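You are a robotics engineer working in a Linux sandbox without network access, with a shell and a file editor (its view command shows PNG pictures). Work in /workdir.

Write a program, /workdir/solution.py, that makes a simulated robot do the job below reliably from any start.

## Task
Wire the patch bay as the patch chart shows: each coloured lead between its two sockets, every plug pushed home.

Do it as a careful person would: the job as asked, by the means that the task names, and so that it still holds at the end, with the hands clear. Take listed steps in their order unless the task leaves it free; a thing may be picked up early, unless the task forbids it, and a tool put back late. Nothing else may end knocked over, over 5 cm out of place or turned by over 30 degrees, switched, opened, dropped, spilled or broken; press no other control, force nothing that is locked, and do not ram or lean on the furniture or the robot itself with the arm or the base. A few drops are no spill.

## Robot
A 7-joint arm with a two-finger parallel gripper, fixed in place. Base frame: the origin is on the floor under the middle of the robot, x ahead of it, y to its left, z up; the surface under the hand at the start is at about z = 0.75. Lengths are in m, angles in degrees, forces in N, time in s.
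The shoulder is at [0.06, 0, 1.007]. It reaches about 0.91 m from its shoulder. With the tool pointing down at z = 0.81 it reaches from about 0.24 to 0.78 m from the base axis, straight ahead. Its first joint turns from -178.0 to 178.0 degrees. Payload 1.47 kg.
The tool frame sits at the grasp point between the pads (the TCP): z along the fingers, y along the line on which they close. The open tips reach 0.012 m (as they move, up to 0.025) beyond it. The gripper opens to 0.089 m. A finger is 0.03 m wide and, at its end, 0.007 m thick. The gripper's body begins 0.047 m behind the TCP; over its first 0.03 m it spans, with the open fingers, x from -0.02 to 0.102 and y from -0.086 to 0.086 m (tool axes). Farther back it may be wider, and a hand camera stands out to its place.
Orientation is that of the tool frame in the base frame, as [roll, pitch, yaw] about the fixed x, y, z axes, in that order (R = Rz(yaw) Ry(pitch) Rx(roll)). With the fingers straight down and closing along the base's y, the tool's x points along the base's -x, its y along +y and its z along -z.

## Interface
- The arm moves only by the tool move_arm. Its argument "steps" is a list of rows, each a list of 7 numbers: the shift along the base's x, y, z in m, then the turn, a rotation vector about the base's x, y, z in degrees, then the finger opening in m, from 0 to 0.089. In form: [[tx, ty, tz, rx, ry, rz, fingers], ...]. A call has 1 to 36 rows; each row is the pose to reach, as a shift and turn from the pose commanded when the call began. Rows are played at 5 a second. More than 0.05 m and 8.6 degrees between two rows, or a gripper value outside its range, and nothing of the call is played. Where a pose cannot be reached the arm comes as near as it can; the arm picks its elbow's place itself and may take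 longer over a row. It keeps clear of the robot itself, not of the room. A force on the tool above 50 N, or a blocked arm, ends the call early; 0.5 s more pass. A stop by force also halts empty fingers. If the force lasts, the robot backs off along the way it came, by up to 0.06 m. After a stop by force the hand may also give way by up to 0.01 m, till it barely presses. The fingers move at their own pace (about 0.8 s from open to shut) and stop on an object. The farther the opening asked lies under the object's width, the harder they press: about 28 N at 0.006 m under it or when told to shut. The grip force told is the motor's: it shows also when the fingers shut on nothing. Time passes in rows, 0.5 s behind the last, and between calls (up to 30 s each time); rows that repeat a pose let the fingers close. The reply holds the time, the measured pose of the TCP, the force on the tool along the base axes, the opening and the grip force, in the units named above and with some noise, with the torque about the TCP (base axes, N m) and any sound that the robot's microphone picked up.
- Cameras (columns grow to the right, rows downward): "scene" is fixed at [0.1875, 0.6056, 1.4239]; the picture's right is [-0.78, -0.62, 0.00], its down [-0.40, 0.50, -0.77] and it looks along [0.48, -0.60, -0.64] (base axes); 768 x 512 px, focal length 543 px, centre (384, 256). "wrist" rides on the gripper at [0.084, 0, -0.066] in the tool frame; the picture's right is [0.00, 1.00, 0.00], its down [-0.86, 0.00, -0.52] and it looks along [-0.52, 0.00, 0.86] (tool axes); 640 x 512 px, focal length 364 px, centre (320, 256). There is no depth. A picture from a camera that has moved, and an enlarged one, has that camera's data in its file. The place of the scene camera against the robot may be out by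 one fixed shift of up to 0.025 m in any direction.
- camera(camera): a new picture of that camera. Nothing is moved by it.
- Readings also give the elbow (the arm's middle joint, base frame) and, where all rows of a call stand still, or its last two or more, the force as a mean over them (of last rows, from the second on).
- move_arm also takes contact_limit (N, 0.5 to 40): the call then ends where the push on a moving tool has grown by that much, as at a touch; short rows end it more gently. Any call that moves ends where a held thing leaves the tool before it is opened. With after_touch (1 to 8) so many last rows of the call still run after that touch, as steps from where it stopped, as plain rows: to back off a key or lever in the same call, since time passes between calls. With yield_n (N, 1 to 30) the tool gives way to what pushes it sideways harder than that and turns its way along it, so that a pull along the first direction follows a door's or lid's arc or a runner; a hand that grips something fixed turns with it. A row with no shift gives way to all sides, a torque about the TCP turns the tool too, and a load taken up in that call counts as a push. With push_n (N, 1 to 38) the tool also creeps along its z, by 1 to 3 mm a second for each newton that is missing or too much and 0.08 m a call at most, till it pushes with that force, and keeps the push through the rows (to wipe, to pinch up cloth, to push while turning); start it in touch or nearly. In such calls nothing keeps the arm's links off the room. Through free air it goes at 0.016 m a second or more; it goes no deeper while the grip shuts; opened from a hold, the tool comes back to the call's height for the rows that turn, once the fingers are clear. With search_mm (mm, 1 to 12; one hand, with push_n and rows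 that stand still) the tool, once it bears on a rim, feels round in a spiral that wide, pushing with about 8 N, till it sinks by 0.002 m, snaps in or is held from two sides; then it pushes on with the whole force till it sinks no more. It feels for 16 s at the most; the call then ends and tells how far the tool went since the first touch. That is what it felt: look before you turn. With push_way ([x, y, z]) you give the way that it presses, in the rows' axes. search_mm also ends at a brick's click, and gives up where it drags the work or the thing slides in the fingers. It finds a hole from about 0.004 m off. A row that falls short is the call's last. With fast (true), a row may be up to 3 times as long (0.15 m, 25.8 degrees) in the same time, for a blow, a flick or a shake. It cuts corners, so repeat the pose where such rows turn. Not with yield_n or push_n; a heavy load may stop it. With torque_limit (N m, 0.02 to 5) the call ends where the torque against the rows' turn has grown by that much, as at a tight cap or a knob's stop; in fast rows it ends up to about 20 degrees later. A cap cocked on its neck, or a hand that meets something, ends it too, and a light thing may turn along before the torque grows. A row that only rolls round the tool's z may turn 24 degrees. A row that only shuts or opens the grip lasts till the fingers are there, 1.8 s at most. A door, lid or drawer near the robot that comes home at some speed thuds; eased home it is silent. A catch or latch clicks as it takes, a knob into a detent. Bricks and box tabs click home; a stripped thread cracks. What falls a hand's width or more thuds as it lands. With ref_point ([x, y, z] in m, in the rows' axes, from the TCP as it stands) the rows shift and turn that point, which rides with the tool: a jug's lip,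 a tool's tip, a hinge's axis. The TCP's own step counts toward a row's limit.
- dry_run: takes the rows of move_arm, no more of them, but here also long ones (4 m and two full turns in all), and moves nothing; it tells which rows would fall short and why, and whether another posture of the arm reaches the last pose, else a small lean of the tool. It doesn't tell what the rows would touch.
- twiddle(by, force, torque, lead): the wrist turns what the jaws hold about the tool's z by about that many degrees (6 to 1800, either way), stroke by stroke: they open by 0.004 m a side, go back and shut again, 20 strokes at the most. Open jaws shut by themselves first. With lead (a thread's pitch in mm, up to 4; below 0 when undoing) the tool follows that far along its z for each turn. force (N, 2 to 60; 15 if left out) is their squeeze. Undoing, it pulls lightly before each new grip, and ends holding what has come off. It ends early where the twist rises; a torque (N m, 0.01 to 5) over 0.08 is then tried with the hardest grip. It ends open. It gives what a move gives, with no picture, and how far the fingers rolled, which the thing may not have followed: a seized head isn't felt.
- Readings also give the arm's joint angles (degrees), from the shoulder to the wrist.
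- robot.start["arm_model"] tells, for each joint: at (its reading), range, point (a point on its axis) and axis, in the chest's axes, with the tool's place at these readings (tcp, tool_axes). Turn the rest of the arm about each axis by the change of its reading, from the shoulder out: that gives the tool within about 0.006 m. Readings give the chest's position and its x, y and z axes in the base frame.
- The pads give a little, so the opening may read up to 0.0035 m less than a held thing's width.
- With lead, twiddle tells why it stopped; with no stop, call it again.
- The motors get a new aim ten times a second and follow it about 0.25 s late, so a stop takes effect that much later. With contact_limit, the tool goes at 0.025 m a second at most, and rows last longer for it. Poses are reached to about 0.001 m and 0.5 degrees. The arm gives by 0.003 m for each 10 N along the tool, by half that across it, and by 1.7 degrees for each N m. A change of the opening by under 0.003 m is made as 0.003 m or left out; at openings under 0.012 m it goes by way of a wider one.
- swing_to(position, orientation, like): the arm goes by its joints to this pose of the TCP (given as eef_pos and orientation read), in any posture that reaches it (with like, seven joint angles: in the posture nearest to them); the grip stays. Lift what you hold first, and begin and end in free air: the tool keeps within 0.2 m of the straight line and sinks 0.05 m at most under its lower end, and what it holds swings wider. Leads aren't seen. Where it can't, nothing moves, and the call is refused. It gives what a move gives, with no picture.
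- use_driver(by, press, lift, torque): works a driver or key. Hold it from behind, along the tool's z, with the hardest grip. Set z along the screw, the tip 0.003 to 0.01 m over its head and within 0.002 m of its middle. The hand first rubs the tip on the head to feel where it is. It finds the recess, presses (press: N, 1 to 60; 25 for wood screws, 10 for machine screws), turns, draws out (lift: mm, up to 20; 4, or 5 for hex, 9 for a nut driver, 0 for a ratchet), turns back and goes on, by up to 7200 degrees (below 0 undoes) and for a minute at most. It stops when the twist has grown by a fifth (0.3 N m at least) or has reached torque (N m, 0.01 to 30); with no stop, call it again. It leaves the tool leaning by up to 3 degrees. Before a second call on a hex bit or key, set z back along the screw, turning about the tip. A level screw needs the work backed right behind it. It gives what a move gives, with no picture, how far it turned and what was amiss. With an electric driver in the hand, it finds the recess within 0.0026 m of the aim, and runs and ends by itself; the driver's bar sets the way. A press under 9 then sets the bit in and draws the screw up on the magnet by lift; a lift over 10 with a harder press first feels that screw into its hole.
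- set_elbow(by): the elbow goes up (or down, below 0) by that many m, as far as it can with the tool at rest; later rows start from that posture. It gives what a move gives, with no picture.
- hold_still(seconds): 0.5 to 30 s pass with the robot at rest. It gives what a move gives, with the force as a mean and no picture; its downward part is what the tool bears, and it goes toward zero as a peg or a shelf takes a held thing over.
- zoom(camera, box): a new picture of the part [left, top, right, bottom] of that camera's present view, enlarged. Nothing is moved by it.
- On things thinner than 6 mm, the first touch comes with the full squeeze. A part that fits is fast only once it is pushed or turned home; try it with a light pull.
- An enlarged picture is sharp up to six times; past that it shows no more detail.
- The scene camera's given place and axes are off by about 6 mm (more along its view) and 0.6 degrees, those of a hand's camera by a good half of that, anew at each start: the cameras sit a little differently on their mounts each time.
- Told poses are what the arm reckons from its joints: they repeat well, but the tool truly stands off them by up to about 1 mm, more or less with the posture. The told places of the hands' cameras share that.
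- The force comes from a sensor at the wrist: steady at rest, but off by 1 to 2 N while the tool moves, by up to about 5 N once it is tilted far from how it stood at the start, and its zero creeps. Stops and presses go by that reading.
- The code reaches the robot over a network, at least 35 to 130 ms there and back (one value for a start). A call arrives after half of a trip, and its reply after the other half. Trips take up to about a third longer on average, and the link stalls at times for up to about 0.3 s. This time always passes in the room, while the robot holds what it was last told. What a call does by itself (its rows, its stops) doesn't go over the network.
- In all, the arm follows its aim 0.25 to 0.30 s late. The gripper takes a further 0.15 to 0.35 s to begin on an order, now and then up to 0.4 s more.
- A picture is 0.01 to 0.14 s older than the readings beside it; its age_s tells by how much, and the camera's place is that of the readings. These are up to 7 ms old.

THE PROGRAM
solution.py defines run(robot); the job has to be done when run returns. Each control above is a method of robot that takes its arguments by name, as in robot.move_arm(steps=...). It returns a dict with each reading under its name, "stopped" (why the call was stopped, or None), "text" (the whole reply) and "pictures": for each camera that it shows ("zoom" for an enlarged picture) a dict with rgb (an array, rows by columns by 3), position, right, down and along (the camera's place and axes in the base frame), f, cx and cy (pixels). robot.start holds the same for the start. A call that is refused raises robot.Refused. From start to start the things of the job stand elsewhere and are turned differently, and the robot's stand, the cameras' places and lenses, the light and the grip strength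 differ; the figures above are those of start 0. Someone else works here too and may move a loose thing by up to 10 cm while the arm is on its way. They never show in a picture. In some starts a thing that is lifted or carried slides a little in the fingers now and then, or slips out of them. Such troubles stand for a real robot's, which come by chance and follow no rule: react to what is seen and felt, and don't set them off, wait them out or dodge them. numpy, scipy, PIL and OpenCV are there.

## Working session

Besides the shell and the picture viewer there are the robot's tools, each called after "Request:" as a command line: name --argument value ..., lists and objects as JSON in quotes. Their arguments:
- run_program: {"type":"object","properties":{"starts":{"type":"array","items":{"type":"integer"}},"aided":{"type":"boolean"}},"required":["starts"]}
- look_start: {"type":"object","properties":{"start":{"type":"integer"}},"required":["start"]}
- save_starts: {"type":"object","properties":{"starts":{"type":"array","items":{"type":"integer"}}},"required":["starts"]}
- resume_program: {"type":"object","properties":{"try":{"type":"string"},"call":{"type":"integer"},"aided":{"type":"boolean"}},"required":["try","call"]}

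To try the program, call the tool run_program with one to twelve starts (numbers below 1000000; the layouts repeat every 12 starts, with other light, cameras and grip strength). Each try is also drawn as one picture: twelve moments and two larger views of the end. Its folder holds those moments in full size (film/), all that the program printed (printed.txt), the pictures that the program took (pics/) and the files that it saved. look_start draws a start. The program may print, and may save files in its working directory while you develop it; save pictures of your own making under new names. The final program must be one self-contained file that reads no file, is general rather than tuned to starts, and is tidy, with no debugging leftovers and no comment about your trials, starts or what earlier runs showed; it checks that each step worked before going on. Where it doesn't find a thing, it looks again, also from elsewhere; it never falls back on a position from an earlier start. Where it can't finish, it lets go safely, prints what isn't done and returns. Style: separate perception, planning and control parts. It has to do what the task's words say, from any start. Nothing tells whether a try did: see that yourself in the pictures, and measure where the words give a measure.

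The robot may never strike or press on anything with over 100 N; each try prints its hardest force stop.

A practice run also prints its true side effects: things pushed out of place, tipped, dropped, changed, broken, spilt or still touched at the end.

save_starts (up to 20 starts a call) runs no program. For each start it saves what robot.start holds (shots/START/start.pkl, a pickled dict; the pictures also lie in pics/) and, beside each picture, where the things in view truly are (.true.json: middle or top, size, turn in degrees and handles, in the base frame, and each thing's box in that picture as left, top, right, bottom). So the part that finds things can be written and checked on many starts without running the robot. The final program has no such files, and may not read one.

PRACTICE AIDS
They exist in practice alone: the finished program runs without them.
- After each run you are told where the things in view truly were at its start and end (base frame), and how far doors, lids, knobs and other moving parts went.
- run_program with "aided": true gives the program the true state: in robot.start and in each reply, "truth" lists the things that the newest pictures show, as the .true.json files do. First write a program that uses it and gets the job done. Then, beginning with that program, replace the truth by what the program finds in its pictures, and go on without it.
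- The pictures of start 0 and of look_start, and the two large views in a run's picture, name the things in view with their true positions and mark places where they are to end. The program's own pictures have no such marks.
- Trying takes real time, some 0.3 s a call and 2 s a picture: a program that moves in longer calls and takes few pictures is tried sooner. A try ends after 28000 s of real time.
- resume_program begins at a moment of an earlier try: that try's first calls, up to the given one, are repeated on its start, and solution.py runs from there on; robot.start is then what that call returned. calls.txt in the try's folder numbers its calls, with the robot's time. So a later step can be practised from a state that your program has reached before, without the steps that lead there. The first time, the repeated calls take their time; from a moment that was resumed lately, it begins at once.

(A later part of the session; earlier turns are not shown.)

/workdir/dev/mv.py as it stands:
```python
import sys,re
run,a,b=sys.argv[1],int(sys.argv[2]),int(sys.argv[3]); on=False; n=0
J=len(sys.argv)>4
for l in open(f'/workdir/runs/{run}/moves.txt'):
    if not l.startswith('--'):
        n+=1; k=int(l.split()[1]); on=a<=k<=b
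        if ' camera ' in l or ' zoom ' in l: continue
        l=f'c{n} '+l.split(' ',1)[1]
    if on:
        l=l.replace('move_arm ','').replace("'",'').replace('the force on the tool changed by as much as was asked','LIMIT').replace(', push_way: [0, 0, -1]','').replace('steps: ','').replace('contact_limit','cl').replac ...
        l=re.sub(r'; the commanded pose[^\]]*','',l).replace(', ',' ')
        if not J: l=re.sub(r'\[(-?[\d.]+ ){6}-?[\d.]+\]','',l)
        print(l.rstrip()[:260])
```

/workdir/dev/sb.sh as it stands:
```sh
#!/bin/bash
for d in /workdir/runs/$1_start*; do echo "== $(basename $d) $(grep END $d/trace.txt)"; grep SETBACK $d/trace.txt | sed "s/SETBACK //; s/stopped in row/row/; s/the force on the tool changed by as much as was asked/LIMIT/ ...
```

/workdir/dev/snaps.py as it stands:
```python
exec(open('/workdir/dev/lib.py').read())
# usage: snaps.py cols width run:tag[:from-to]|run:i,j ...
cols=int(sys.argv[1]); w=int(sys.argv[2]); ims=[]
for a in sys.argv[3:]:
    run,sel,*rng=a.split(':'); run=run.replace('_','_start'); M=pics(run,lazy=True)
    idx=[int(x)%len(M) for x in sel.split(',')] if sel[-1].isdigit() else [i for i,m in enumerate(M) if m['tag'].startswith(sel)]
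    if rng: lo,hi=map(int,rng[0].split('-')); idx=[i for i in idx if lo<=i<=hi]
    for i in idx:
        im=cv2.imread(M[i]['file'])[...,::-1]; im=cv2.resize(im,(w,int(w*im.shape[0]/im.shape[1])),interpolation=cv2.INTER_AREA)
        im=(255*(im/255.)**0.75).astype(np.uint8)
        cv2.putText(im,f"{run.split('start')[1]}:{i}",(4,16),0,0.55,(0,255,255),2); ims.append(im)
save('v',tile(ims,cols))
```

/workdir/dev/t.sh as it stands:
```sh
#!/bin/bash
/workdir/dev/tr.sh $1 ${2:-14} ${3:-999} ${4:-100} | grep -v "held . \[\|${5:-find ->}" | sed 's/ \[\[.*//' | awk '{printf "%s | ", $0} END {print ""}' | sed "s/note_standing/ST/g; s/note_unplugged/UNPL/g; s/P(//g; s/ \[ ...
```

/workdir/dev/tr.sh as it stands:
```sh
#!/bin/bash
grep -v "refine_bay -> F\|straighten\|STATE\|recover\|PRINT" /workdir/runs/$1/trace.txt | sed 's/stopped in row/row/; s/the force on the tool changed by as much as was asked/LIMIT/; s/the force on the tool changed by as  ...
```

Request:
run_program --starts '[108,109,110,111,112,113,114,115,116,117,118,119]'

```text
start 108: the program ran to its end; ended at 1365 s after 451 calls; force stops 0; side effects: none; picture: runs/043_start108/film.png
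truly, at the start (base frame, m): green patch lead middle [0.607, 0.322, 0.753]; green plug middle [0.488, 0.347, 0.757], turned -91.0 degrees; green plug middle [0.487, 0.301, 0.757], turned -91.0 degrees; white patch lead middle [0.589, 0.223, 0.753]; white plug middle [0.468, 0.245, 0.757], turned -89.0 degrees; white plug middle [0.469, 0.199, 0.757], turned -89.0 degrees; red patch lead middle [0.81, 0.153, 0.753]; red plug middle [0.695, 0.193, 0.757], turned -98.0 degrees; red plug middle [0.688, 0.148, 0.757], turned -98.0 degrees; blue patch lead middle [0.669, -0.28, 0.753]; blue plug middle [0.549, -0.256, 0.757], turned -90.0 degrees; blue plug middle [0.549, -0.302, 0.757], turned -90.0 degrees; yellow patch lead middle [0.711, -0.361, 0.754]; yellow plug middle [0.592, -0.334, 0.757], turned -92.0 degrees; yellow plug middle [0.591, -0.38, 0.757], turned -92.0 degrees; purple patch lead middle [0.589, -0.38, 0.753]
truly, at the end (base frame, m): green patch lead middle [0.607, 0.322, 0.753]; green plug middle [0.488, 0.347, 0.757], turned -91.0 degrees; green plug middle [0.487, 0.301, 0.757], turned -91.0 degrees; white patch lead middle [0.589, 0.223, 0.753]; white plug middle [0.468, 0.245, 0.757], turned -89.0 degrees; white plug middle [0.469, 0.199, 0.757], turned -89.0 degrees; red patch lead middle [0.81, 0.153, 0.753]; red plug middle [0.695, 0.193, 0.757], turned -98.0 degrees; red plug middle [0.688, 0.148, 0.757], turned -98.0 degrees; blue patch lead middle [0.561, -0.175, 0.813]; blue plug middle [0.426, -0.082, 0.757], turned 43.0 degrees; blue plug middle [0.646, -0.147, 0.813], turned -94.0 degrees; yellow patch lead middle [0.711, -0.361, 0.754]; yellow plug middle [0.592, -0.334, 0.757], turned -92.0 degrees; yellow plug middle [0.591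, -0.38, 0.757], turned -92.0 degrees; purple patch lead middle [0.589, -0.38, 0.753]
cut short
1 home 12 setbacks

start 109: the program ran to its end; ended at 2034 s after 693 calls; force stops 0; side effects: none; picture: runs/043_start109/film.png
truly, at the start (base frame, m): green patch lead middle [0.55, 0.426, 0.753]; green plug middle [0.435, 0.385, 0.757], turned -60.0 degrees; green plug middle [0.458, 0.346, 0.757], turned -60.0 degrees; white patch lead middle [0.765, 0.256, 0.753]; white plug middle [0.653, 0.304, 0.757], turned -102.0 degrees; white plug middle [0.643, 0.259, 0.757], turned -102.0 degrees; red patch lead middle [0.518, 0.136, 0.753]; red plug middle [0.411, 0.134, 0.757], turned -97.0 degrees; red plug middle [0.405, 0.089, 0.757], turned -97.0 degrees; blue patch lead middle [0.697, -0.282, 0.753]; blue plug middle [0.58, -0.246, 0.757], turned -97.0 degrees; blue plug middle [0.575, -0.291, 0.757], turned -97.0 degrees; yellow patch lead middle [0.569, -0.403, 0.753]; yellow plug middle [0.471, -0.333, 0.757], turned -118.0 degrees; yellow plug middle [0.449, -0.374, 0.757], turned -118.0 degrees; purple patch lead middle [0.724, -0.445, 0.753]
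truly, at the end (base frame, m): green patch lead middle [0.547, -0.039, 0.884]; green plug middle [0.602, -0.022, 0.813], turned -167.0 degrees; green plug middle [0.534, 0.047, 0.813], turned -105.0 degrees; white patch lead middle [0.568, -0.122, 0.913]; white plug middle [0.605, -0.094, 0.813], turned -168.0 degrees; white plug middle [0.538, -0.061, 0.813], turned -138.0 degrees; red patch lead middle [0.58, 0.047, 0.908]; red plug middle [0.598, 0.086, 0.813], turned -161.0 degrees; red plug middle [0.532, 0.083, 0.813], turned -132.0 degrees; blue patch lead middle [0.564, -0.168, 0.897]; blue plug middle [0.607, -0.13, 0.813], turned -176.0 degrees; blue plug middle [0.539, -0.097, 0.813], turned -105.0 degrees; yellow patch lead middle [0.592, 0.007, 0.92]; yellow plug middle [0.6, 0.05, 0.813], turned -164.0 degrees; yellow plug middle [0.535, 0.011, 0.813], turned -12.0 degrees; purple patch lead middle [0.565, -0.122, 0.927]
All leads are wired.
12 home 0 setbacks

start 110: the program ran to its end; ended at 1916 s after 640 calls; force stops 0; side effects: none; picture: runs/043_start110/film.png
truly, at the start (base frame, m): green patch lead middle [0.526, 0.388, 0.753]; green plug middle [0.427, 0.419, 0.757], turned -119.0 degrees; green plug middle [0.405, 0.379, 0.757], turned -119.0 degrees; white patch lead middle [0.782, 0.339, 0.753]; white plug middle [0.67, 0.387, 0.757], turned -104.0 degrees; white plug middle [0.659, 0.343, 0.757], turned -104.0 degrees; red patch lead middle [0.592, 0.354, 0.753]; red plug middle [0.478, 0.308, 0.757], turned -57.0 degrees; red plug middle [0.503, 0.27, 0.757], turned -57.0 degrees; blue patch lead middle [0.691, -0.164, 0.753]; blue plug middle [0.571, -0.142, 0.757], turned -90.0 degrees; blue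 plug middle [0.572, -0.188, 0.757], turned -90.0 degrees; yellow patch lead middle [0.654, -0.278, 0.753]; yellow plug middle [0.535, -0.252, 0.757], turned -91.0 degrees; yellow plug middle [0.534, -0.298, 0.757], turned -91.0 degrees; purple patch lead middle [0.754, -0.283, 0.756]
truly, at the end (base frame, m): green patch lead middle [0.554, 0.053, 0.897]; green plug middle [0.589, 0.077, 0.813], turned -154.0 degrees; green plug middle [0.509, 0.134, 0.813], turned -125.0 degrees; white patch lead middle [0.576, -0.041, 0.888]; white plug middle [0.604, 0.007, 0.813], turned -157.0 degrees; white plug middle [0.532, 0.028, 0.813], turned -126.0 degrees; red patch lead middle [0.54, 0.141, 0.922]; red plug middle [0.566, 0.183, 0.813], turned -158.0 degrees; red plug middle [0.502, 0.169, 0.813], turned -147.0 degrees; blue patch lead middle [0.577, -0.077, 0.884]; blue plug middle [0.611, -0.028, 0.813], turned -159.0 degrees; blue plug middle [0.539, -0.007, 0.813], turned -95.0 degrees; yellow patch lead middle [0.562, 0.1, 0.925]; yellow plug middle [0.574, 0.148, 0.813], turned -159.0 degrees; yellow plug middle [0.517, 0.099, 0.813], turned -33.0 degrees; purple patch lead middle [0.581, -0.028, 0.928]
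All leads are wired.
12 home 0 setbacks

start 111: the program ran to its end; ended at 3762 s after 1177 calls; force stops 0; side effects: none; picture: runs/043_start111/film.png
truly, at the start (base frame, m): green patch lead middle [0.539, 0.253, 0.756]; green plug middle [0.452, 0.337, 0.757], turned -123.0 degrees; green plug middle [0.424, 0.297, 0.757], turned -122.0 degrees; white patch lead middle [0.514, 0.224, 0.755]; white plug middle [0.398, 0.183, 0.757], turned -58.0 degrees; white plug middle [0.422, 0.144, 0.757], turned -61.0 degrees; red patch lead middle [0.707, 0.158, 0.753]; red plug middle [0.589, 0.189, 0.757], turned -94.0 degrees; red plug middle [0.586, 0.144, 0.757], turned -94.0 degrees; blue patch lead middle [0.535, -0.198, 0.753]; blue plug middle [0.426, -0.143, 0.757], turned -106.0 degrees; blue plug middle [0.414, -0.188, 0.757], turned -106.0 degrees; yellow patch lead middle [0.743, -0.328, 0.753]; yellow plug middle [0.622, -0.337, 0.757], turned -75.0 degrees; yellow plug middle [0.634, -0.382, 0.757], turned -75.0 degrees; purple patch lead middle [0.633, -0.527, 0.753]
truly, at the end (base frame, m): green patch lead middle [0.59, -0.049, 0.905]; green plug middle [0.585, 0.02, 0.813], turned 136.0 degrees; green plug middle [0.654, -0.049, 0.813], turned 168.0 degrees; white patch lead middle [0.616, -0.163, 0.879]; white plug middle [0.656, -0.121, 0.813], turned -170.0 degrees; white plug middle [0.589, -0.088, 0.813], turned -104.0 degrees; red patch lead middle [0.615, 0.022, 0.922]; red plug middle [0.65, 0.058, 0.813], turned -171.0 degrees; red plug middle [0.584, 0.056, 0.813], turned -164.0 degrees; blue patch lead middle [0.63, -0.126, 0.87]; blue plug middle [0.657, -0.157, 0.813], turned 166.0 degrees;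 blue plug middle [0.59, -0.124, 0.813], turned -77.0 degrees; yellow patch lead middle [0.629, -0.044, 0.905]; yellow plug middle [0.651, 0.022, 0.813], turned -170.0 degrees; yellow plug middle [0.586, -0.016, 0.813], turned -74.0 degrees; purple patch lead middle [0.638, -0.158, 0.924]
All leads are wired.
12 home 2 setbacks

start 112: the program ran to its end; ended at 1915 s after 635 calls; force stops 0; side effects: none; picture: runs/043_start112/film.png
truly, at the start (base frame, m): green patch lead middle [0.528, 0.325, 0.753]; green plug middle [0.419, 0.271, 0.757], turned -53.0 degrees; green plug middle [0.447, 0.234, 0.757], turned -53.0 degrees; white patch lead middle [0.734, 0.291, 0.753]; white plug middle [0.615, 0.317, 0.757], turned -91.0 degrees; white plug middle [0.614, 0.271, 0.757], turned -91.0 degrees; red patch lead middle [0.76, 0.185, 0.753]; red plug middle [0.66, 0.219, 0.757], turned -86.0 degrees; red plug middle [0.663, 0.173, 0.757], turned -86.0 degrees; blue patch lead middle [0.759, -0.23, 0.753]; blue plug middle [0.643, -0.267, 0.757], turned -62.0 degrees; blue plug middle [0.665, -0.307, 0.757], turned -62.0 degrees; yellow patch lead middle [0.627, -0.37, 0.753]; yellow plug middle [0.527, -0.3, 0.757], turned -114.0 degrees; yellow plug middle [0.508, -0.342, 0.757], turned -114.0 degrees; purple patch lead middle [0.621, -0.452, 0.753]
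truly, at the end (base frame, m): green patch lead middle [0.557, -0.043, 0.891]; green plug middle [0.615, -0.036, 0.813], turned 169.0 degrees; green plug middle [0.557, 0.042, 0.813], turned -113.0 degrees; white patch lead middle [0.565, -0.129, 0.914]; white plug middle [0.608, -0.108, 0.813], turned 172.0 degrees; white plug middle [0.546, -0.066, 0.813], turned -160.0 degrees; red patch lead middle [0.593, 0.088, 0.913]; red plug middle [0.626, 0.071, 0.813], turned -178.0 degrees; red plug middle [0.56, 0.078, 0.813], turned 71.0 degrees; blue patch lead middle [0.556, -0.181, 0.863]; blue plug middle [0.604, -0.144, 0.813], turned 172.0 degrees; blue plug middle [0.542, -0.101, 0.813], turned -112.0 degrees; yellow patch lead middle [0.59, -0.002, 0.928]; yellow plug middle [0.622, 0.035, 0.813], turned -175.0 degrees; yellow plug middle [0.553, 0.006, 0.813], turned -75.0 degrees; purple patch lead middle [0.561, -0.127, 0.927]
All leads are wired.
12 home 0 setbacks

start 113: the program ran to its end; ended at 1897 s after 654 calls; force stops 0; side effects: none; picture: runs/043_start113/film.png
truly, at the start (base frame, m): green patch lead middle [0.536, 0.313, 0.753]; green plug middle [0.421, 0.272, 0.757], turned -60.0 degrees; green plug middle [0.444, 0.232, 0.757], turned -60.0 degrees; white patch lead middle [0.756, 0.281, 0.753]; white plug middle [0.635, 0.295, 0.757], turned -86.0 degrees; white plug middle [0.638, 0.249, 0.757], turned -86.0 degrees; red patch lead middle [0.671, 0.17, 0.753]; red plug middle [0.554, 0.205, 0.757], turned -96.0 degrees; red plug middle [0.55, 0.16, 0.757], turned -96.0 degrees; blue patch lead middle [0.771, -0.27, 0.753]; blue plug middle [0.649, -0.266, 0.757], turned -81.0 degrees; blue plug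 middle [0.657, -0.312, 0.757], turned -81.0 degrees; yellow patch lead middle [0.591, -0.312, 0.753]; yellow plug middle [0.483, -0.252, 0.757], turned -92.0 degrees; yellow plug middle [0.481, -0.297, 0.757], turned -92.0 degrees; purple patch lead middle [0.648, -0.498, 0.753]
truly, at the end (base frame, m): green patch lead middle [0.53, -0.03, 0.909]; green plug middle [0.583, -0.021, 0.813], turned -175.0 degrees; green plug middle [0.513, 0.047, 0.813], turned -139.0 degrees; white patch lead middle [0.551, -0.135, 0.888]; white plug middle [0.587, -0.093, 0.813], turned 177.0 degrees; white plug middle [0.519, -0.061, 0.813], turned -102.0 degrees; red patch lead middle [0.507, 0.041, 0.889]; red plug middle [0.576, 0.087, 0.813], turned -173.0 degrees; red plug middle [0.511, 0.083, 0.813], turned -164.0 degrees; blue patch lead middle [0.548, -0.173, 0.881]; blue plug middle [0.589, -0.129, 0.813], turned -176.0 degrees; blue plug middle [0.521, -0.097, 0.813], turned -104.0 degrees; yellow patch lead middle [0.529, 0.018, 0.928]; yellow plug middle [0.579, 0.051, 0.813], turned 180.0 degrees; yellow plug middle [0.515, 0.011, 0.813], turned -127.0 degrees; purple patch lead middle [0.57, -0.123, 0.925]
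All leads are wired.
12 home 0 setbacks

start 114: the program ran to its end; ended at 2115 s after 703 calls; force stops 0; side effects: none; picture: runs/043_start114/film.png
truly, at the start (base frame, m): green patch lead middle [0.717, 0.452, 0.753]; green plug middle [0.599, 0.42, 0.757], turned -64.0 degrees; green plug middle [0.62, 0.378, 0.757], turned -64.0 degrees; white patch lead middle [0.56, 0.287, 0.755]; white plug middle [0.445, 0.292, 0.759], turned 79.0 degrees; white plug middle [0.445, 0.252, 0.757], turned 113.0 degrees; red patch lead middle [0.562, 0.211, 0.753]; red plug middle [0.446, 0.171, 0.757], turned -62.0 degrees; red plug middle [0.467, 0.137, 0.757], turned -63.0 degrees; blue patch lead middle [0.6, -0.25, 0.753]; blue plug middle [0.48, -0.224, 0.757], turned -88.0 degrees; blue plug middle [0.481, -0.27, 0.757], turned -88.0 degrees; yellow patch lead middle [0.651, -0.407, 0.753]; yellow plug middle [0.55, -0.339, 0.757], turned -114.0 degrees; yellow plug middle [0.532, -0.381, 0.757], turned -111.0 degrees; purple patch lead middle [0.719, -0.474, 0.757]
truly, at the end (base frame, m): green patch lead middle [0.612, -0.06, 0.88]; green plug middle [0.67, -0.045, 0.813], turned 176.0 degrees; green plug middle [0.604, 0.027, 0.813], turned -107.0 degrees; white patch lead middle [0.616, -0.147, 0.896]; white plug middle [0.67, -0.117, 0.813], turned -13.0 degrees; white plug middle [0.604, -0.081, 0.813], turned 43.0 degrees; red patch lead middle [0.642, 0.019, 0.915]; red plug middle [0.67, 0.063, 0.813], turned -178.0 degrees; red plug middle [0.604, 0.063, 0.813], turned -107.0 degrees; blue patch lead middle [0.623, -0.191, 0.888]; blue plug middle [0.67, -0.153, 0.813], turned 177.0 degrees; blue plug middle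 [0.604, -0.117, 0.813], turned -105.0 degrees; yellow patch lead middle [0.651, -0.017, 0.922]; yellow plug middle [0.67, 0.027, 0.813], turned 179.0 degrees; yellow plug middle [0.604, -0.009, 0.813], turned -12.0 degrees; purple patch lead middle [0.607, -0.127, 0.917]
All leads are wired.
12 home 0 setbacks

start 115: the program ran to its end; ended at 2094 s after 712 calls; force stops 0; side effects: none; picture: runs/043_start115/film.png
truly, at the start (base frame, m): green patch lead middle [0.524, 0.421, 0.753]; green plug middle [0.408, 0.4, 0.757], turned -77.0 degrees; green plug middle [0.418, 0.356, 0.757], turned -77.0 degrees; white patch lead middle [0.69, 0.379, 0.753]; white plug middle [0.57, 0.404, 0.757], turned -91.0 degrees; white plug middle [0.569, 0.358, 0.757], turned -91.0 degrees; red patch lead middle [0.592, 0.278, 0.753]; red plug middle [0.47, 0.29, 0.757], turned -85.0 degrees; red plug middle [0.474, 0.244, 0.757], turned -85.0 degrees; blue patch lead middle [0.749, -0.177, 0.753]; blue plug middle [0.649, -0.155, 0.757], turned -94.0 degrees; blue plug middle [0.646, -0.201, 0.757], turned -94.0 degrees; yellow patch lead middle [0.601, -0.242, 0.753]; yellow plug middle [0.479, -0.242, 0.757], turned -78.0 degrees; yellow plug middle [0.488, -0.287, 0.757], turned -78.0 degrees; purple patch lead middle [0.703, -0.385, 0.753]
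truly, at the end (base frame, m): green patch lead middle [0.534, 0.052, 0.895]; green plug middle [0.585, 0.065, 0.813], turned -169.0 degrees; green plug middle [0.521, 0.139, 0.813], turned -145.0 degrees; white patch lead middle [0.542, -0.037, 0.907]; white plug middle [0.582, -0.007, 0.813], turned -178.0 degrees; white plug middle [0.518, 0.031, 0.813], turned -140.0 degrees; red patch lead middle [0.552, 0.138, 0.921]; red plug middle [0.588, 0.173, 0.813], turned -178.0 degrees; red plug middle [0.522, 0.175, 0.813], turned -148.0 degrees; blue patch lead middle [0.561, -0.078, 0.865]; blue plug middle [0.581, -0.043, 0.813], turned -179.0 degrees; blue plug middle [0.516, -0.005, 0.813], turned -107.0 degrees; yellow patch lead middle [0.557, 0.098, 0.928]; yellow plug middle [0.587, 0.137, 0.813], turned -179.0 degrees; yellow plug middle [0.52, 0.103, 0.813], turned -77.0 degrees; purple patch lead middle [0.542, -0.032, 0.927]
All leads are wired.
12 home 1 setbacks

start 116: the program ran to its end; ended at 1977 s after 675 calls; force stops 0; side effects: none; picture: runs/043_start116/film.png
truly, at the start (base frame, m): green patch lead middle [0.61, 0.433, 0.753]; green plug middle [0.491, 0.407, 0.757], turned -67.0 degrees; green plug middle [0.509, 0.365, 0.757], turned -67.0 degrees; white patch lead middle [0.579, 0.26, 0.753]; white plug middle [0.458, 0.28, 0.757], turned -88.0 degrees; white plug middle [0.46, 0.234, 0.757], turned -88.0 degrees; red patch lead middle [0.697, 0.204, 0.753]; red plug middle [0.575, 0.199, 0.757], turned -77.0 degrees; red plug middle [0.585, 0.154, 0.757], turned -77.0 degrees; blue patch lead middle [0.644, -0.244, 0.753]; blue plug middle [0.523, -0.255, 0.757], turned -74.0 degrees; blue plug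 middle [0.536, -0.299, 0.757], turned -74.0 degrees; yellow patch lead middle [0.694, -0.349, 0.753]; yellow plug middle [0.572, -0.346, 0.757], turned -81.0 degrees; yellow plug middle [0.579, -0.391, 0.757], turned -81.0 degrees; purple patch lead middle [0.702, -0.422, 0.753]
truly, at the end (base frame, m): green patch lead middle [0.513, -0.05, 0.884]; green plug middle [0.57, -0.033, 0.813], turned 179.0 degrees; green plug middle [0.501, 0.036, 0.813], turned -103.0 degrees; white patch lead middle [0.539, -0.148, 0.887]; white plug middle [0.574, -0.105, 0.813], turned -166.0 degrees; white plug middle [0.506, -0.072, 0.813], turned -136.0 degrees; red patch lead middle [0.531, 0.037, 0.922]; red plug middle [0.565, 0.075, 0.813], turned -164.0 degrees; red plug middle [0.498, 0.071, 0.813], turned -154.0 degrees; blue patch lead middle [0.534, -0.184, 0.882]; blue plug middle [0.575, -0.141, 0.813], turned -169.0 degrees; blue plug middle [0.508, -0.108, 0.813], turned -105.0 degrees; yellow patch lead middle [0.543, -0.005, 0.927]; yellow plug middle [0.566, 0.039, 0.813], turned -169.0 degrees; yellow plug middle [0.502, 0.0, 0.813], turned -68.0 degrees; purple patch lead middle [0.552, -0.133, 0.927]
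All leads are wired.
12 home 2 setbacks

start 117: the program ran to its end; ended at 3072 s after 1082 calls; force stops 0; side effects: none; picture: runs/043_start117/film.png
truly, at the start (base frame, m): green patch lead middle [0.7, 0.326, 0.753]; green plug middle [0.58, 0.303, 0.757], turned -68.0 degrees; green plug middle [0.598, 0.26, 0.757], turned -68.0 degrees; white patch lead middle [0.648, 0.157, 0.753]; white plug middle [0.536, 0.207, 0.757], turned -103.0 degrees; white plug middle [0.526, 0.162, 0.757], turned -103.0 degrees; red patch lead middle [0.541, -0.031, 0.753]; red plug middle [0.452, 0.052, 0.757], turned -122.0 degrees; red plug middle [0.427, 0.014, 0.757], turned -122.0 degrees; blue patch lead middle [0.523, -0.304, 0.754]; blue plug middle [0.452, -0.245, 0.757], turned -67.0 degrees; blue plug middle [0.47, -0.287, 0.757], turned -67.0 degrees; yellow patch lead middle [0.553, -0.436, 0.753]; yellow plug middle [0.441, -0.387, 0.757], turned -103.0 degrees; yellow plug middle [0.431, -0.432, 0.757], turned -103.0 degrees; purple patch lead middle [0.604, -0.516, 0.753]
truly, at the end (base frame, m): green patch lead middle [0.593, -0.158, 0.887]; green plug middle [0.65, -0.145, 0.813], turned 174.0 degrees; green plug middle [0.586, -0.072, 0.813], turned -108.0 degrees; white patch lead middle [0.614, -0.254, 0.896]; white plug middle [0.648, -0.217, 0.813], turned 180.0 degrees; white plug middle [0.583, -0.18, 0.813], turned -139.0 degrees; red patch lead middle [0.602, 0.012, 0.866]; red plug middle [0.586, -0.036, 0.813], turned 18.0 degrees; red plug middle [0.653, -0.037, 0.813], turned 80.0 degrees; blue patch lead middle [0.64, -0.228, 0.852]; blue plug middle [0.648, -0.254, 0.813], turned 174.0 degrees; blue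 plug middle [0.583, -0.216, 0.813], turned 10.0 degrees; yellow patch lead middle [0.625, -0.115, 0.927]; yellow plug middle [0.652, -0.073, 0.813], turned 179.0 degrees; yellow plug middle [0.585, -0.108, 0.813], turned -73.0 degrees; purple patch lead middle [0.621, -0.249, 0.927]
All leads are wired.
12 home 5 setbacks

start 118: the program ran to its end; ended at 2023 s after 711 calls; force stops 0; side effects: none; picture: runs/043_start118/film.png
truly, at the start (base frame, m): green patch lead middle [0.55, 0.406, 0.753]; green plug middle [0.461, 0.49, 0.757], turned -123.0 degrees; green plug middle [0.436, 0.451, 0.757], turned -123.0 degrees; white patch lead middle [0.639, 0.323, 0.754]; white plug middle [0.543, 0.395, 0.757], turned -121.0 degrees; white plug middle [0.52, 0.355, 0.757], turned -121.0 degrees; red patch lead middle [0.735, 0.25, 0.753]; red plug middle [0.617, 0.283, 0.757], turned -95.0 degrees; red plug middle [0.613, 0.237, 0.757], turned -95.0 degrees; blue patch lead middle [0.67, -0.164, 0.753]; blue plug middle [0.549, -0.151, 0.757], turned -85.0 degrees; blue plug middle [0.553, -0.197, 0.757], turned -85.0 degrees; yellow patch lead middle [0.568, -0.262, 0.753]; yellow plug middle [0.453, -0.221, 0.757], turned -99.0 degrees; yellow plug middle [0.446, -0.266, 0.757], turned -99.0 degrees; purple patch lead middle [0.786, -0.299, 0.753]
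truly, at the end (base frame, m): green patch lead middle [0.552, 0.048, 0.899]; green plug middle [0.606, 0.064, 0.813], turned -175.0 degrees; green plug middle [0.536, 0.131, 0.813], turned -162.0 degrees; white patch lead middle [0.577, -0.047, 0.896]; white plug middle [0.611, -0.008, 0.813], turned -176.0 degrees; white plug middle [0.543, 0.023, 0.813], turned -108.0 degrees; red patch lead middle [0.578, 0.12, 0.895]; red plug middle [0.599, 0.172, 0.813], turned -173.0 degrees; red plug middle [0.533, 0.167, 0.813], turned -162.0 degrees; blue patch lead middle [0.571, -0.082, 0.867]; blue plug middle [0.613, -0.044, 0.813], turned -175.0 degrees; blue plug middle [0.545, -0.012, 0.813], turned -103.0 degrees; yellow patch lead middle [0.605, 0.092, 0.881]; yellow plug middle [0.601, 0.136, 0.813], turned -176.0 degrees; yellow plug middle [0.538, 0.095, 0.813], turned -41.0 degrees; purple patch lead middle [0.584, -0.041, 0.926]
All leads are wired.
12 home 0 setbacks

start 119: the program ran to its end; ended at 2139 s after 726 calls; force stops 0; side effects: none; picture: runs/043_start119/film.png
truly, at the start (base frame, m): green patch lead middle [0.571, 0.238, 0.753]; green plug middle [0.475, 0.314, 0.757], turned -117.0 degrees; green plug middle [0.454, 0.273, 0.757], turned -117.0 degrees; white patch lead middle [0.734, 0.271, 0.753]; white plug middle [0.629, 0.333, 0.757], turned -110.0 degrees; white plug middle [0.614, 0.29, 0.757], turned -110.0 degrees; red patch lead middle [0.599, 0.084, 0.753]; red plug middle [0.488, 0.136, 0.757], turned -104.0 degrees; red plug middle [0.477, 0.091, 0.757], turned -104.0 degrees; blue patch lead middle [0.822, -0.175, 0.753]; blue plug middle [0.708, -0.217, 0.757], turned -59.0 degrees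; blue plug middle [0.732, -0.257, 0.757], turned -59.0 degrees; yellow patch lead middle [0.671, -0.219, 0.753]; yellow plug middle [0.549, -0.224, 0.757], turned -77.0 degrees; yellow plug middle [0.559, -0.269, 0.757], turned -77.0 degrees; purple patch lead middle [0.604, -0.346, 0.753]
truly, at the end (base frame, m): green patch lead middle [0.638, 0.012, 0.888]; green plug middle [0.688, 0.027, 0.813], turned 178.0 degrees; green plug middle [0.625, 0.102, 0.813], turned -110.0 degrees; white patch lead middle [0.649, -0.082, 0.895]; white plug middle [0.684, -0.045, 0.813], turned 176.0 degrees; white plug middle [0.62, -0.006, 0.813], turned -152.0 degrees; red patch lead middle [0.672, 0.11, 0.914]; red plug middle [0.693, 0.135, 0.813], turned -145.0 degrees; red plug middle [0.627, 0.138, 0.813], turned 35.0 degrees; blue patch lead middle [0.636, -0.121, 0.871]; blue plug middle [0.683, -0.081, 0.813], turned 176.0 degrees; blue plug middle [0.618, -0.042, 0.813], turned -109.0 degrees; yellow patch lead middle [0.66, 0.035, 0.887]; yellow plug middle [0.691, 0.099, 0.813], turned 180.0 degrees; yellow plug middle [0.623, 0.066, 0.813], turned -18.0 degrees; purple patch lead middle [0.656, -0.074, 0.927]
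All leads are wired.
12 home 0 setbacks
```

```bash
cd /workdir; dev/sb.sh 043 150 | grep -v " 0 setbacks"; grep -c "make_room\|plan_slack" runs/043_*/trace.txt | grep -v ":0"; grep -c "plan_rocking" runs/043_*/trace.txt | cut -d: -f2 | tr '\n' ' '; echo; for r in runs/043_start*; do grep -h "standing_height" $r/trace.txt | awk '{ if ($4=="None") printf "- "; else printf "%d ", $4*1000}'; echo; done
```

```text
== 043_start108 #113 END 1 home 12 setbacks 1364.8
#22 row 20: LIMIT [insert_first, insert] x2
#34 row 11: LIMIT [move_lead, pick_up, make_room, move_until_touch] 
#45 row 20: LIMIT [insert_first, insert] 
#51 row 17: LIMIT [insert_first, insert] 
#57 row 20: LIMIT [insert_first, insert] 
#63 row 21: LIMIT [insert_first, insert] 
#74 row 19: LIMIT [insert_first, insert] 
#80 row 14: LIMIT [move_lead, pick_up, shut_on, move_until_touch] 
#100 row 12: LIMIT [insert_second, regrip] x3
== 043_start111 #280 END 12 home 2 setbacks 3762.3
#76 row 7: LIMIT [move_lead, lay] 
#197 row 11: LIMIT [move_lead, pick_up, make_room, move_until_touch] 
== 043_start115 #180 END 12 home 1 setbacks 2093.7
#35 the plug does not come to lie right in the fingers [insert_second, regrip] 
== 043_start116 #171 END 12 home 2 setbacks 1976.7
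#31 row 2: LIMIT [insert_second, regrip] 
#72 a pose is out of reach [move_lead, lay, move, play] 
== 043_start117 #252 END 12 home 5 setbacks 3071.8
#185 the plug does not come to lie right in the fingers [insert_second, regrip] 
#194 no room to change the grasp [insert_second, regrip, needed] 
#204 the plug does not come to lie right in the fingers [insert_second, regrip] x3
runs/043_start108/trace.txt:2
runs/043_start111/trace.txt:3
0 0 0 0 0 0 4 0 1 1 0 1 

0 0 0 0 0 0 0 0 0 0 0 0 
0 0 0 0 0 0 0 0 - 0 0 0 
0 0 0 0 0 0 0 0 0 0 - 0 
0 0 0 0 0 0 0 0 - 0 0 0 
0 0 0 0 0 0 0 0 0 0 0 0 
0 0 0 0 0 0 0 0 - - 0 0 
0 0 0 0 0 0 0 0 - 0 0 0 
0 0 0 0 0 0 0 0 0 0 0 0 
0 0 0 0 0 0 0 0 0 0 0 0 
0 0 0 0 3 0 0 0 - 0 0 0 0 0 0 0 0 0 0 0 - 0 0 0 
0 0 0 0 0 0 0 0 - 0 0 0 
```

```bash
cd /workdir && python3 dev/mv.py 043_start108 0 7 | grep "^c" | cut -c1-90 | head -10; python3 dev/mv.py 043_start108 20 23 | cut -c1-130 | grep "^c" | head -14;  python3 dev/mv.py 043_start108 100 100 | cut -c1-130 | grep "^c"; python3 dev/snaps.py 4 480 043_108:23,34,52,101
```

```text
c5 0 {5} [0.5103 -0.051 1.0146] [-179.6 -49.8 -0.3] [2.5 2.4 2.3] 0.0888  [mf: [2.82 2.35 
c7 1 {11} [0.5953 0.0237 0.9653] [-179.4 -44.8 -70.4] [4.5 3.1 -0.3] 0.0888  [mf: [4.5 3.3
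c9 2 {7} [0.6332 -0.0796 0.9812] [-179.8 -10.0 -70.3] [1.1 0.6 -0.3] 0.0888  [mf: [1.4 0.6
c11 3 {11} [0.6132 -0.051 0.9445] [-180.0 -20.0 -0.1] [1.4 0.6 1.1] 0.0888  [mf: [1.54 0.5
c13 4 {19} [0.5821 -0.0016 0.9503] [-179.9 5.0 130.1] [0.7 0.3 0.2] 0.0888  [mf: [0.76 0.3
c15 5 {12} [0.6056 -0.0974 0.9764] [180.0 -34.8 69.8] [-1.5 -1.1 1.9] 0.0888  [mf: [-1.42 
c17 6 {12} [0.532 -0.0529 1.0646] [-179.0 -69.8 -1.0] [4.2 3.9 3.1] 0.0888  [mf: [3.72 3.5
c19 7 {7} [0.44 0.0003 1.0804] [-179.6 -20.1 -0.1] [1.1 0.9 1.2] 0.0888
c20 7 swing_to {position: [0.44 0.0 1.08] like:  orientation: [-180.0 -20.0 0.0]} [0.4395 
c21 7 {5} [0.3641 -0.0 1.0393] [-179.9 -24.9 0.0] [1.8 1.1 1.5] 0.0888  [mf: [1.4 1.07 0.9
c63 20 {4} [0.4995 -0.1273 0.875] [-180.0 -19.9 81.0] [-1.1 -0.6 1.4] 0.026  [mf: [-0.6 -0.8 1.26]]
c65 21 {6} [0.4715 -0.1138 0.7991] [-180.0 -51.9 81.2] [-2.7 -1.1 3.1] 0.026  [mf: [-2.59 -1.23 2.94]]
c67 22 {14 cl: 5} [0.4755 -0.0871 0.7774] [-180.0 -51.9 81.3] [-2.4 -1.3 3.6] 0.026
c68 22 {3} [0.4756 -0.0871 0.7774] [-180.0 -51.9 81.3] [-2.4 -1.3 2.9] 0.014  [mf: [-2.38 -1.28 3.18]]
c69 22 {21 cl: 7} [0.6518 -0.1087 0.8874] [-179.8 28.4 83.5] [2.7 1.5 -1.0] 0.014  ["stopped in row 20: LIMIT]
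c71 23 {17 cl: 7} [0.4888 -0.0894 0.8624] [-180.0 -47.1 81.2] [-2.1 -1.5 2.7] 0.014  ["stopped in row 12: LIMIT]
c72 23 {3} [0.4888 -0.0894 0.8624] [-180.0 -47.0 81.2] [-2.4 -1.5 2.9] 0.0208  [mf: [-2.2 -1.43 2.9]]
c73 23 {4 cl: 7} [0.4838 -0.1142 0.8864] [-180.0 -47.0 81.2] [-2.4 -1.4 2.5] 0.0208
c74 23 {9 cl: 7} [0.4748 -0.1757 0.9441] [-180.0 -47.0 81.1] [-2.2 -1.2 2.7] 0.0208
c75 23 {16 cl: 6} [0.439 0.0006 1.0799] [180.0 -47.0 81.2] [-2.0 -1.4 2.7] 0.0208
c76 23 {11} [0.4397 0.0002 1.0805] [179.9 -19.7 -0.2] [0.5 0.3 0.8] 0.0208
c77 23 {1} [0.44 0.0007 1.0801] [179.9 -19.8 -0.1] [1.0 0.8 0.9] 0.0208  [mf: [1.16 0.76 0.89]]
c78 23 {1} [0.44 0.0007 1.0802] [179.9 -19.8 -0.1] [1.2 1.0 1.1] 0.0208  [mf: [1.16 0.83 0.91]]
c79 23 {4} [0.4995 0.001 1.1205] [179.9 -34.7 0.0] [2.4 2.0 1.8] 0.0208  [mf: [3.1 1.57 2.23]]
c384 100 {15 cl: 5} [0.4713 -0.0194 0.7798] [-179.9 19.8 128.8] [1.8 1.8 1.1] 0.0256
c385 100 {3} [0.4711 -0.0195 0.7796] [-179.9 19.8 128.8] [1.8 1.8 1.3] 0.014  [mf: [1.8 1.8 1.25]]
c386 100 {9 cl: 7} [0.4385 -0.0901 0.7938] [-179.7 21.2 96.5] [1.6 1.6 0.2] 0.0136
c387 100 {5 cl: 5} [0.4386 -0.0902 0.782] [-179.6 21.2 96.5] [2.0 1.6 0.3] 0.0136
c388 100 {3} [0.4386 -0.0903 0.7821] [180.0 20.8 96.4] [2.0 1.2 0.3] 0.0188  [mf: [2.08 1.41 0.34]]
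c389 100 {12 cl: 7} [0.4399 -0.106 0.7787] [179.7 -53.3 96.8] [-3.5 -1.3 4.1] 0.0188  ["stopped in row 12: LIMIT]
```

View /workdir/tmp/v.png

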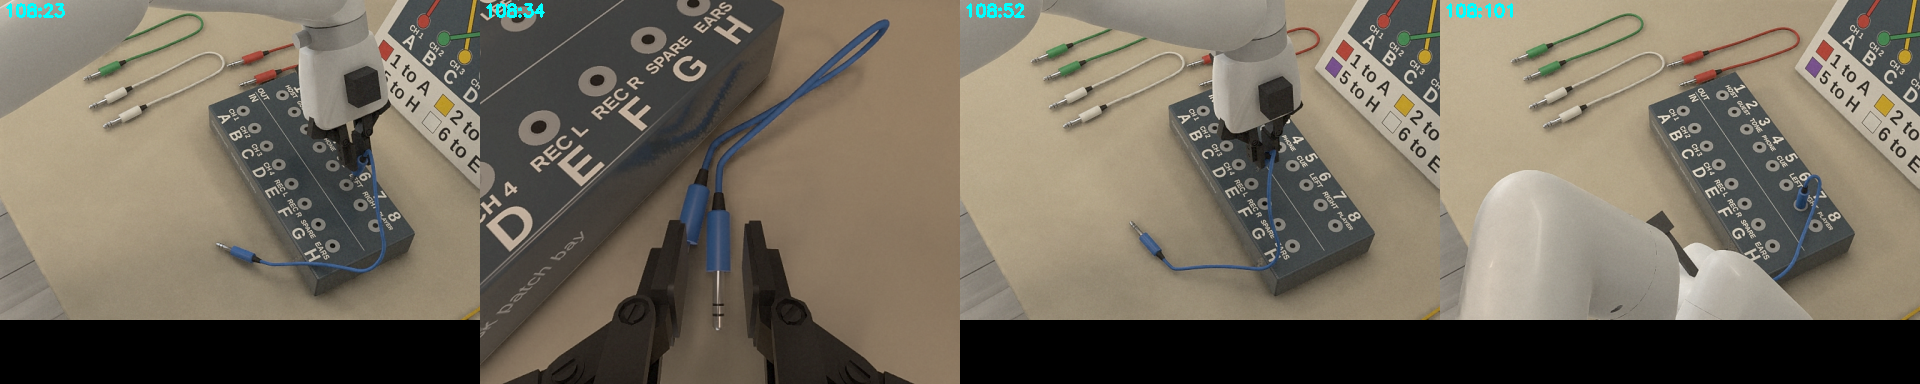

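```bash
cd /workdir && dev/t.sh 043_start111 14 215 60 | sed 's/#[0-9]* \(ST\|REGRIP\|find_bay\|HEIGHT\)[^|]*| //g; s/move_lead/mv/g; s/insert_//g' | cut -c1-2200; dev/t.sh 043_start117 170 250 90 | sed 's/#[0-9]* \(sh\|find_bay\) [^|]*| //g; s/SETBACK the plug does not come to lie right in the fingers .insert_second, regrip./NOTRIGHT/g; s/REGRIP 3/R/g' | cut -c1-2200
```

```text
#14 mv blue [0.418 -0.140 0.756] az165 dr0 | #17 draw_out [0.519 -0.169 0.755] | #17 pull_up | #20 first blue [0.430 -0.028 0.756] az97 dr0 [1.06 | #29 unplug 6 | #29 UNPL 6 | #31 mv blue [0.394 -0.111 0.756] az47 dr0 | #36 mv blue [0.488 -0.096 0.758] az147 dr3 | #41 first blue [0.449 -0.059 0.756] az111 dr-0 [1.0 | #50 unplug 6 | #50 UNPL 6 | #52 mv blue [0.440 -0.061 0.756] az123 dr0 | #57 mv blue [0.354 -0.099 0.756] az48 dr0 | #62 first blue [0.388 -0.078 0.756] az91 dr-0 [1.04 | #71 unplug 6 | #71 UNPL 6 | #73 mv blue [0.437 -0.172 0.756] az-110 dr6 | #76 SETBACK row 7: LIMIT [mv, mv, lay,  | #80 mv blue [0.515 0.032 0.756] az-22 dr0 | #85 first blue [0.395 -0.079 0.756] az80 dr-0 [1.02 | #94 unplug 6 | #94 UNPL 6 | #96 mv blue [0.425 -0.153 0.756] az-130 dr1 | #101 mv blue [0.415 -0.171 0.756] az-78 dr-0 [0.86] | #106 first blue [0.445 -0.051 0.756] az112 dr0 [0.8 | #115 unplug 6 | #115 UNPL 6 | #117 mv blue [0.428 -0.146 0.756] az-156 dr-1 [1.06 | #122 mv blue [0.380 -0.082 0.756] az126 dr1 | #127 first blue [0.453 -0.054 0.756] az96 dr0 [1.05 | #136 second blue [0.503 -0.086 0.757] az121 dr-0 [1 | #146 mv white [0.415 0.141 0.764] az-150 dr-12 [0.9 | #149 slide_out | #151 first white [0.465 -0.065 0.76] az97 dr-3 [1. | #160 second white [0.432 -0.071 0.760] az131 dr15 [ | #170 mv purple [0.525 -0.455 0.756] az157 dr0 [1.1] | #175 first purple [0.448 0.015 0.756] az106 dr1 [1. | #184 second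 purple [0.436 -0.060 0.757] az146 dr-0 | #194 mv green [0.385 0.152 0.757] az162 dr-0 [0.99] | #197 make_room [0.385 0.152 0.757] az162 dr0 [1.08 1.05]) | #197 SETBACK row 11: LIMIT [mv, mv, pick_ | #200 mv green [0.387 0.125 0.756] az-177 dr-0 [1.01 | #203 make_room [0.387 0.124 0.757] az-178 dr-2 [1.07 1.05] | #207 slide_out | #209 first green [0.500 0.004 0.756] az64 dr-0 [1.0 | 
#175 ST 0 red 0.011 | #176 HEIGHT 0 -0.2 | #178 insert_second red [0.487 -0.029 0.758] az140 dr-2 | #182 R [-9. -0.1 -8.2] 2.2 s40 | #183 R [-14.5 0. -19.6] 0.3 s38 | #184 R [-16.3 6.2 -20.2] 13.7 s37 k-13 | #185 R [-24.5 5.6 -10.2] 20.1 s62 k-12 | #185 NOTRIGHT| #188 insert_second red [0.473 -0.016 0.758] az124 dr-1 | #192 R [-11.9 -0.1 -11.3] 4.9 s42 | #193 R [-14.4 0. -20.8] 5.8 s32 | #194 R [-16.3 6.1 -19.7] 13.5 s40 k-13 | #194 SETBACK no room to change the grasp [insert_second, regrip, needed] | #197 insert_second red [0.500 -0.024 0.759] az129 dr-2 | #201 R [-10.5 -0.1 -8.5] 3.0 s40 | #202 R [-9.8 0. -12.9] 2.7 s35 | #203 R [-15.4 -0. -19.3] 1.7 s35 | #204 R [-15. 5.8 -19.1] 13.5 s39 k-13 | #204 NOTRIGHT| #207 insert_second red [0.495 -0.026 0.758] az132 dr-0 | #211 R [-8.1 -0.1 -7.] 0.4 s37 | #212 R [-7.9 0. -11.4] 2.3 s39 | #213 R [-14.3 0. -18.9] 3.2 s34 | #214 R [-15.6 5.9 -18.9] 13.5 s39 k-13 | #214 NOTRIGHT| #217 insert_second red [0.494 -0.026 0.758] az134 dr-1 | #221 R [-8.3 -0.1 -7.2] 2.9 s40 | #222 R [-9.2 0. -12.1] 2.8 s34 | #223 R [-15.3 -0. -18.5] 0.9 s36 | #224 R [-14.3 5.6 -18.5] 13.5 s39 k-13 | #224 NOTRIGHT| #227 unplug 0 | #227 UNPL 0 | #229 insert_first red [0.456 0.074 0.756] az91 dr7 | #235 ST 0 red 0.011 | #236 HEIGHT 0 0.0 | #238 insert_second red [0.503 0.011 0.759] az121 dr17 | #242 R [-4.6 -0.1 -2.5] 1.3 s36 | #245 ST 8 red 0.010 | #246 HEIGHT 8 -0.3 | #247 inspect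 | 
```

```bash
cd /workdir && wc -l src/* && cat src/g_arm.py
```

```text
  179 src/a_geometry.py
  129 src/b_bay.py
   70 src/c_chart.py
  287 src/d_plugs.py
  160 src/e_room.py
  342 src/f_plans.py
  136 src/g_arm.py
  550 src/h_job.py
 1853 total
# ---------------------------------------------------------------------------
# Control: the arm
# ---------------------------------------------------------------------------

MOST_ROWS = 36


class Setback(Exception):
    """A step did not work out; the job recovers and tries again."""


class OutOfReach(Setback):
    """The arm fell short of a pose."""


def needed(thing, complaint):
    """The thing, which must not be None."""
    if thing is None:
        raise Setback(complaint)
    return thing


class Arm:
    """Turns poses into rows, and keeps track of the pose last commanded."""

    def __init__(self, robot):
        self.robot, self.reading = robot, robot.start
        self.pose = Pose.read(self.reading, azimuth(self.reading["eef_pos"]) - self.reading["joint angles"][6])
        self.opening = WIDE_OPEN
        self.mount = np.zeros(6)
        self.heard_pop = False

    def heard(self, sound):
        return any(line.startswith("heard") and sound in line for line in self.reading["text"].splitlines())

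    @property
    def measured(self):
        return Pose.read(self.reading, self.pose.yaw)

    @property
    def force(self):
        return np.array(self.reading.get("mean force") or self.reading["contact_force"])

    @property
    def holding(self):
        return self.opening == 0 and self.reading["grip_width"] > 0.0025

    @property
    def holds_barrel(self):
        return self.opening == 0 and 0.0115 < self.reading["grip_width"] < 0.0162

    def rows(self, way):
        turns = [Rotation.from_matrix(pose.axes @ self.pose.axes.T).as_rotvec(degrees=True) for pose in way]
        return [np.r_[pose.position - self.pose.position, spin, self.opening].tolist() for pose, spin in zip(way, turns)]

    def play(self, way, **options):
        """One call; gives what cut it short, if anything did."""
        try:
            self.reading = self.robot.move_arm(steps=self.rows(way), **options)
        except self.robot.Refused as refusal:
            raise Setback(f"a move was refused ({refusal})") from refusal
        self.heard_pop |= self.heard("pop")
        trouble, fell_short = self.reading["stopped"], "out of reach" in self.reading["text"]
        self.pose = self.measured if trouble or fell_short or "push_n" in options or "yield_n" in options else way[-1]
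        if fell_short:
            raise OutOfReach("a pose is out of reach")
        return trouble

    def move(self, *poses, step=0.04, rest=0, **options):
        way = densify([self.pose, *poses], step)
        way += way[-1:] * rest
        was_holding = self.holding
        while way:
            rows = way[:MOST_ROWS]
            trouble = self.play(rows, **options)
            if was_holding and not self.holding:
                raise Setback("the plug slipped out of the fingers")
            if trouble and "left the tool" not in trouble:
                raise Setback(trouble.split(";")[0])
            gaps = [norm(pose.position - self.pose.position) + 0.1 * np.abs(pose.axes - self.pose.axes).max() for pose in rows]
            way = way[np.argmin(gaps) + 1:] or way[-1:] if trouble else way[MOST_ROWS:]

    def move_until_touch(self, goal, tolerance, limit=5):
        """Go slowly to a pose; a touch may end the move within the tolerance."""
        try:
            self.move(goal, step=0.0025, contact_limit=limit)
        except Setback:
            if norm(self.pose.position - goal.position) > tolerance:
                raise

    def grip(self, opening):
        if opening != self.opening:
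            self.opening = opening
            self.play([self.pose] * 3)

    def push_down(self, force, rows, by_way_of=(), **options):
        """Push with a force; tells whether something snapped in."""
        self.play([*by_way_of] + [self.pose] * rows, push_n=float(np.clip(force, 1, 38)), push_way=[0, 0, -1], **options)
        return self.heard("snap")

    def look(self, box=None):
        reply = self.robot.zoom(camera="wrist", box=box) if box else self.robot.camera(camera="wrist")
        return Picture(reply["pictures"]["zoom" if box else "wrist"], self.mount)

    def look_at_scene(self):
        return Picture(self.robot.camera(camera="scene")["pictures"]["scene"])

    @property
    def contorted(self):
        joints = self.reading["joint angles"]
        return abs(joints[2]) > 45 or abs(joints[4]) > 100

    def swing(self, goal):
        """Go by the joints into the upright posture; tells whether that was possible."""
        bearing = azimuth(goal.position - SHOULDER)
        like = [bearing, -10, 0, 115, 0, 80, float(np.clip(bearing - goal.yaw, -170, 170))]
        try:
            self.reading = self.robot.swing_to(position=goal.position.tolist(), like=like,
                                               orientation=wrap(np.array([goal.roll + 180, -goal.pitch, goal.yaw])).tolist())
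        except self.robot.Refused:
            return False
        self.heard_pop |= self.heard("pop")
        self.pose = Pose.read(self.reading, goal.yaw)
        return True

    def straighten(self, goal):
        """Go to a pose with the elbow up and the wrist the right way round. The hand swings out, so this needs free air."""
        for way in ([goal], [HOME], [HOME.shifted(0.1 * UP), goal]):
            if self.swing(goal):
                return
            with suppress(self.robot.Refused):
                self.reading = self.robot.set_elbow(by=0.2)
            with suppress(OutOfReach):
                self.move(*way)
```

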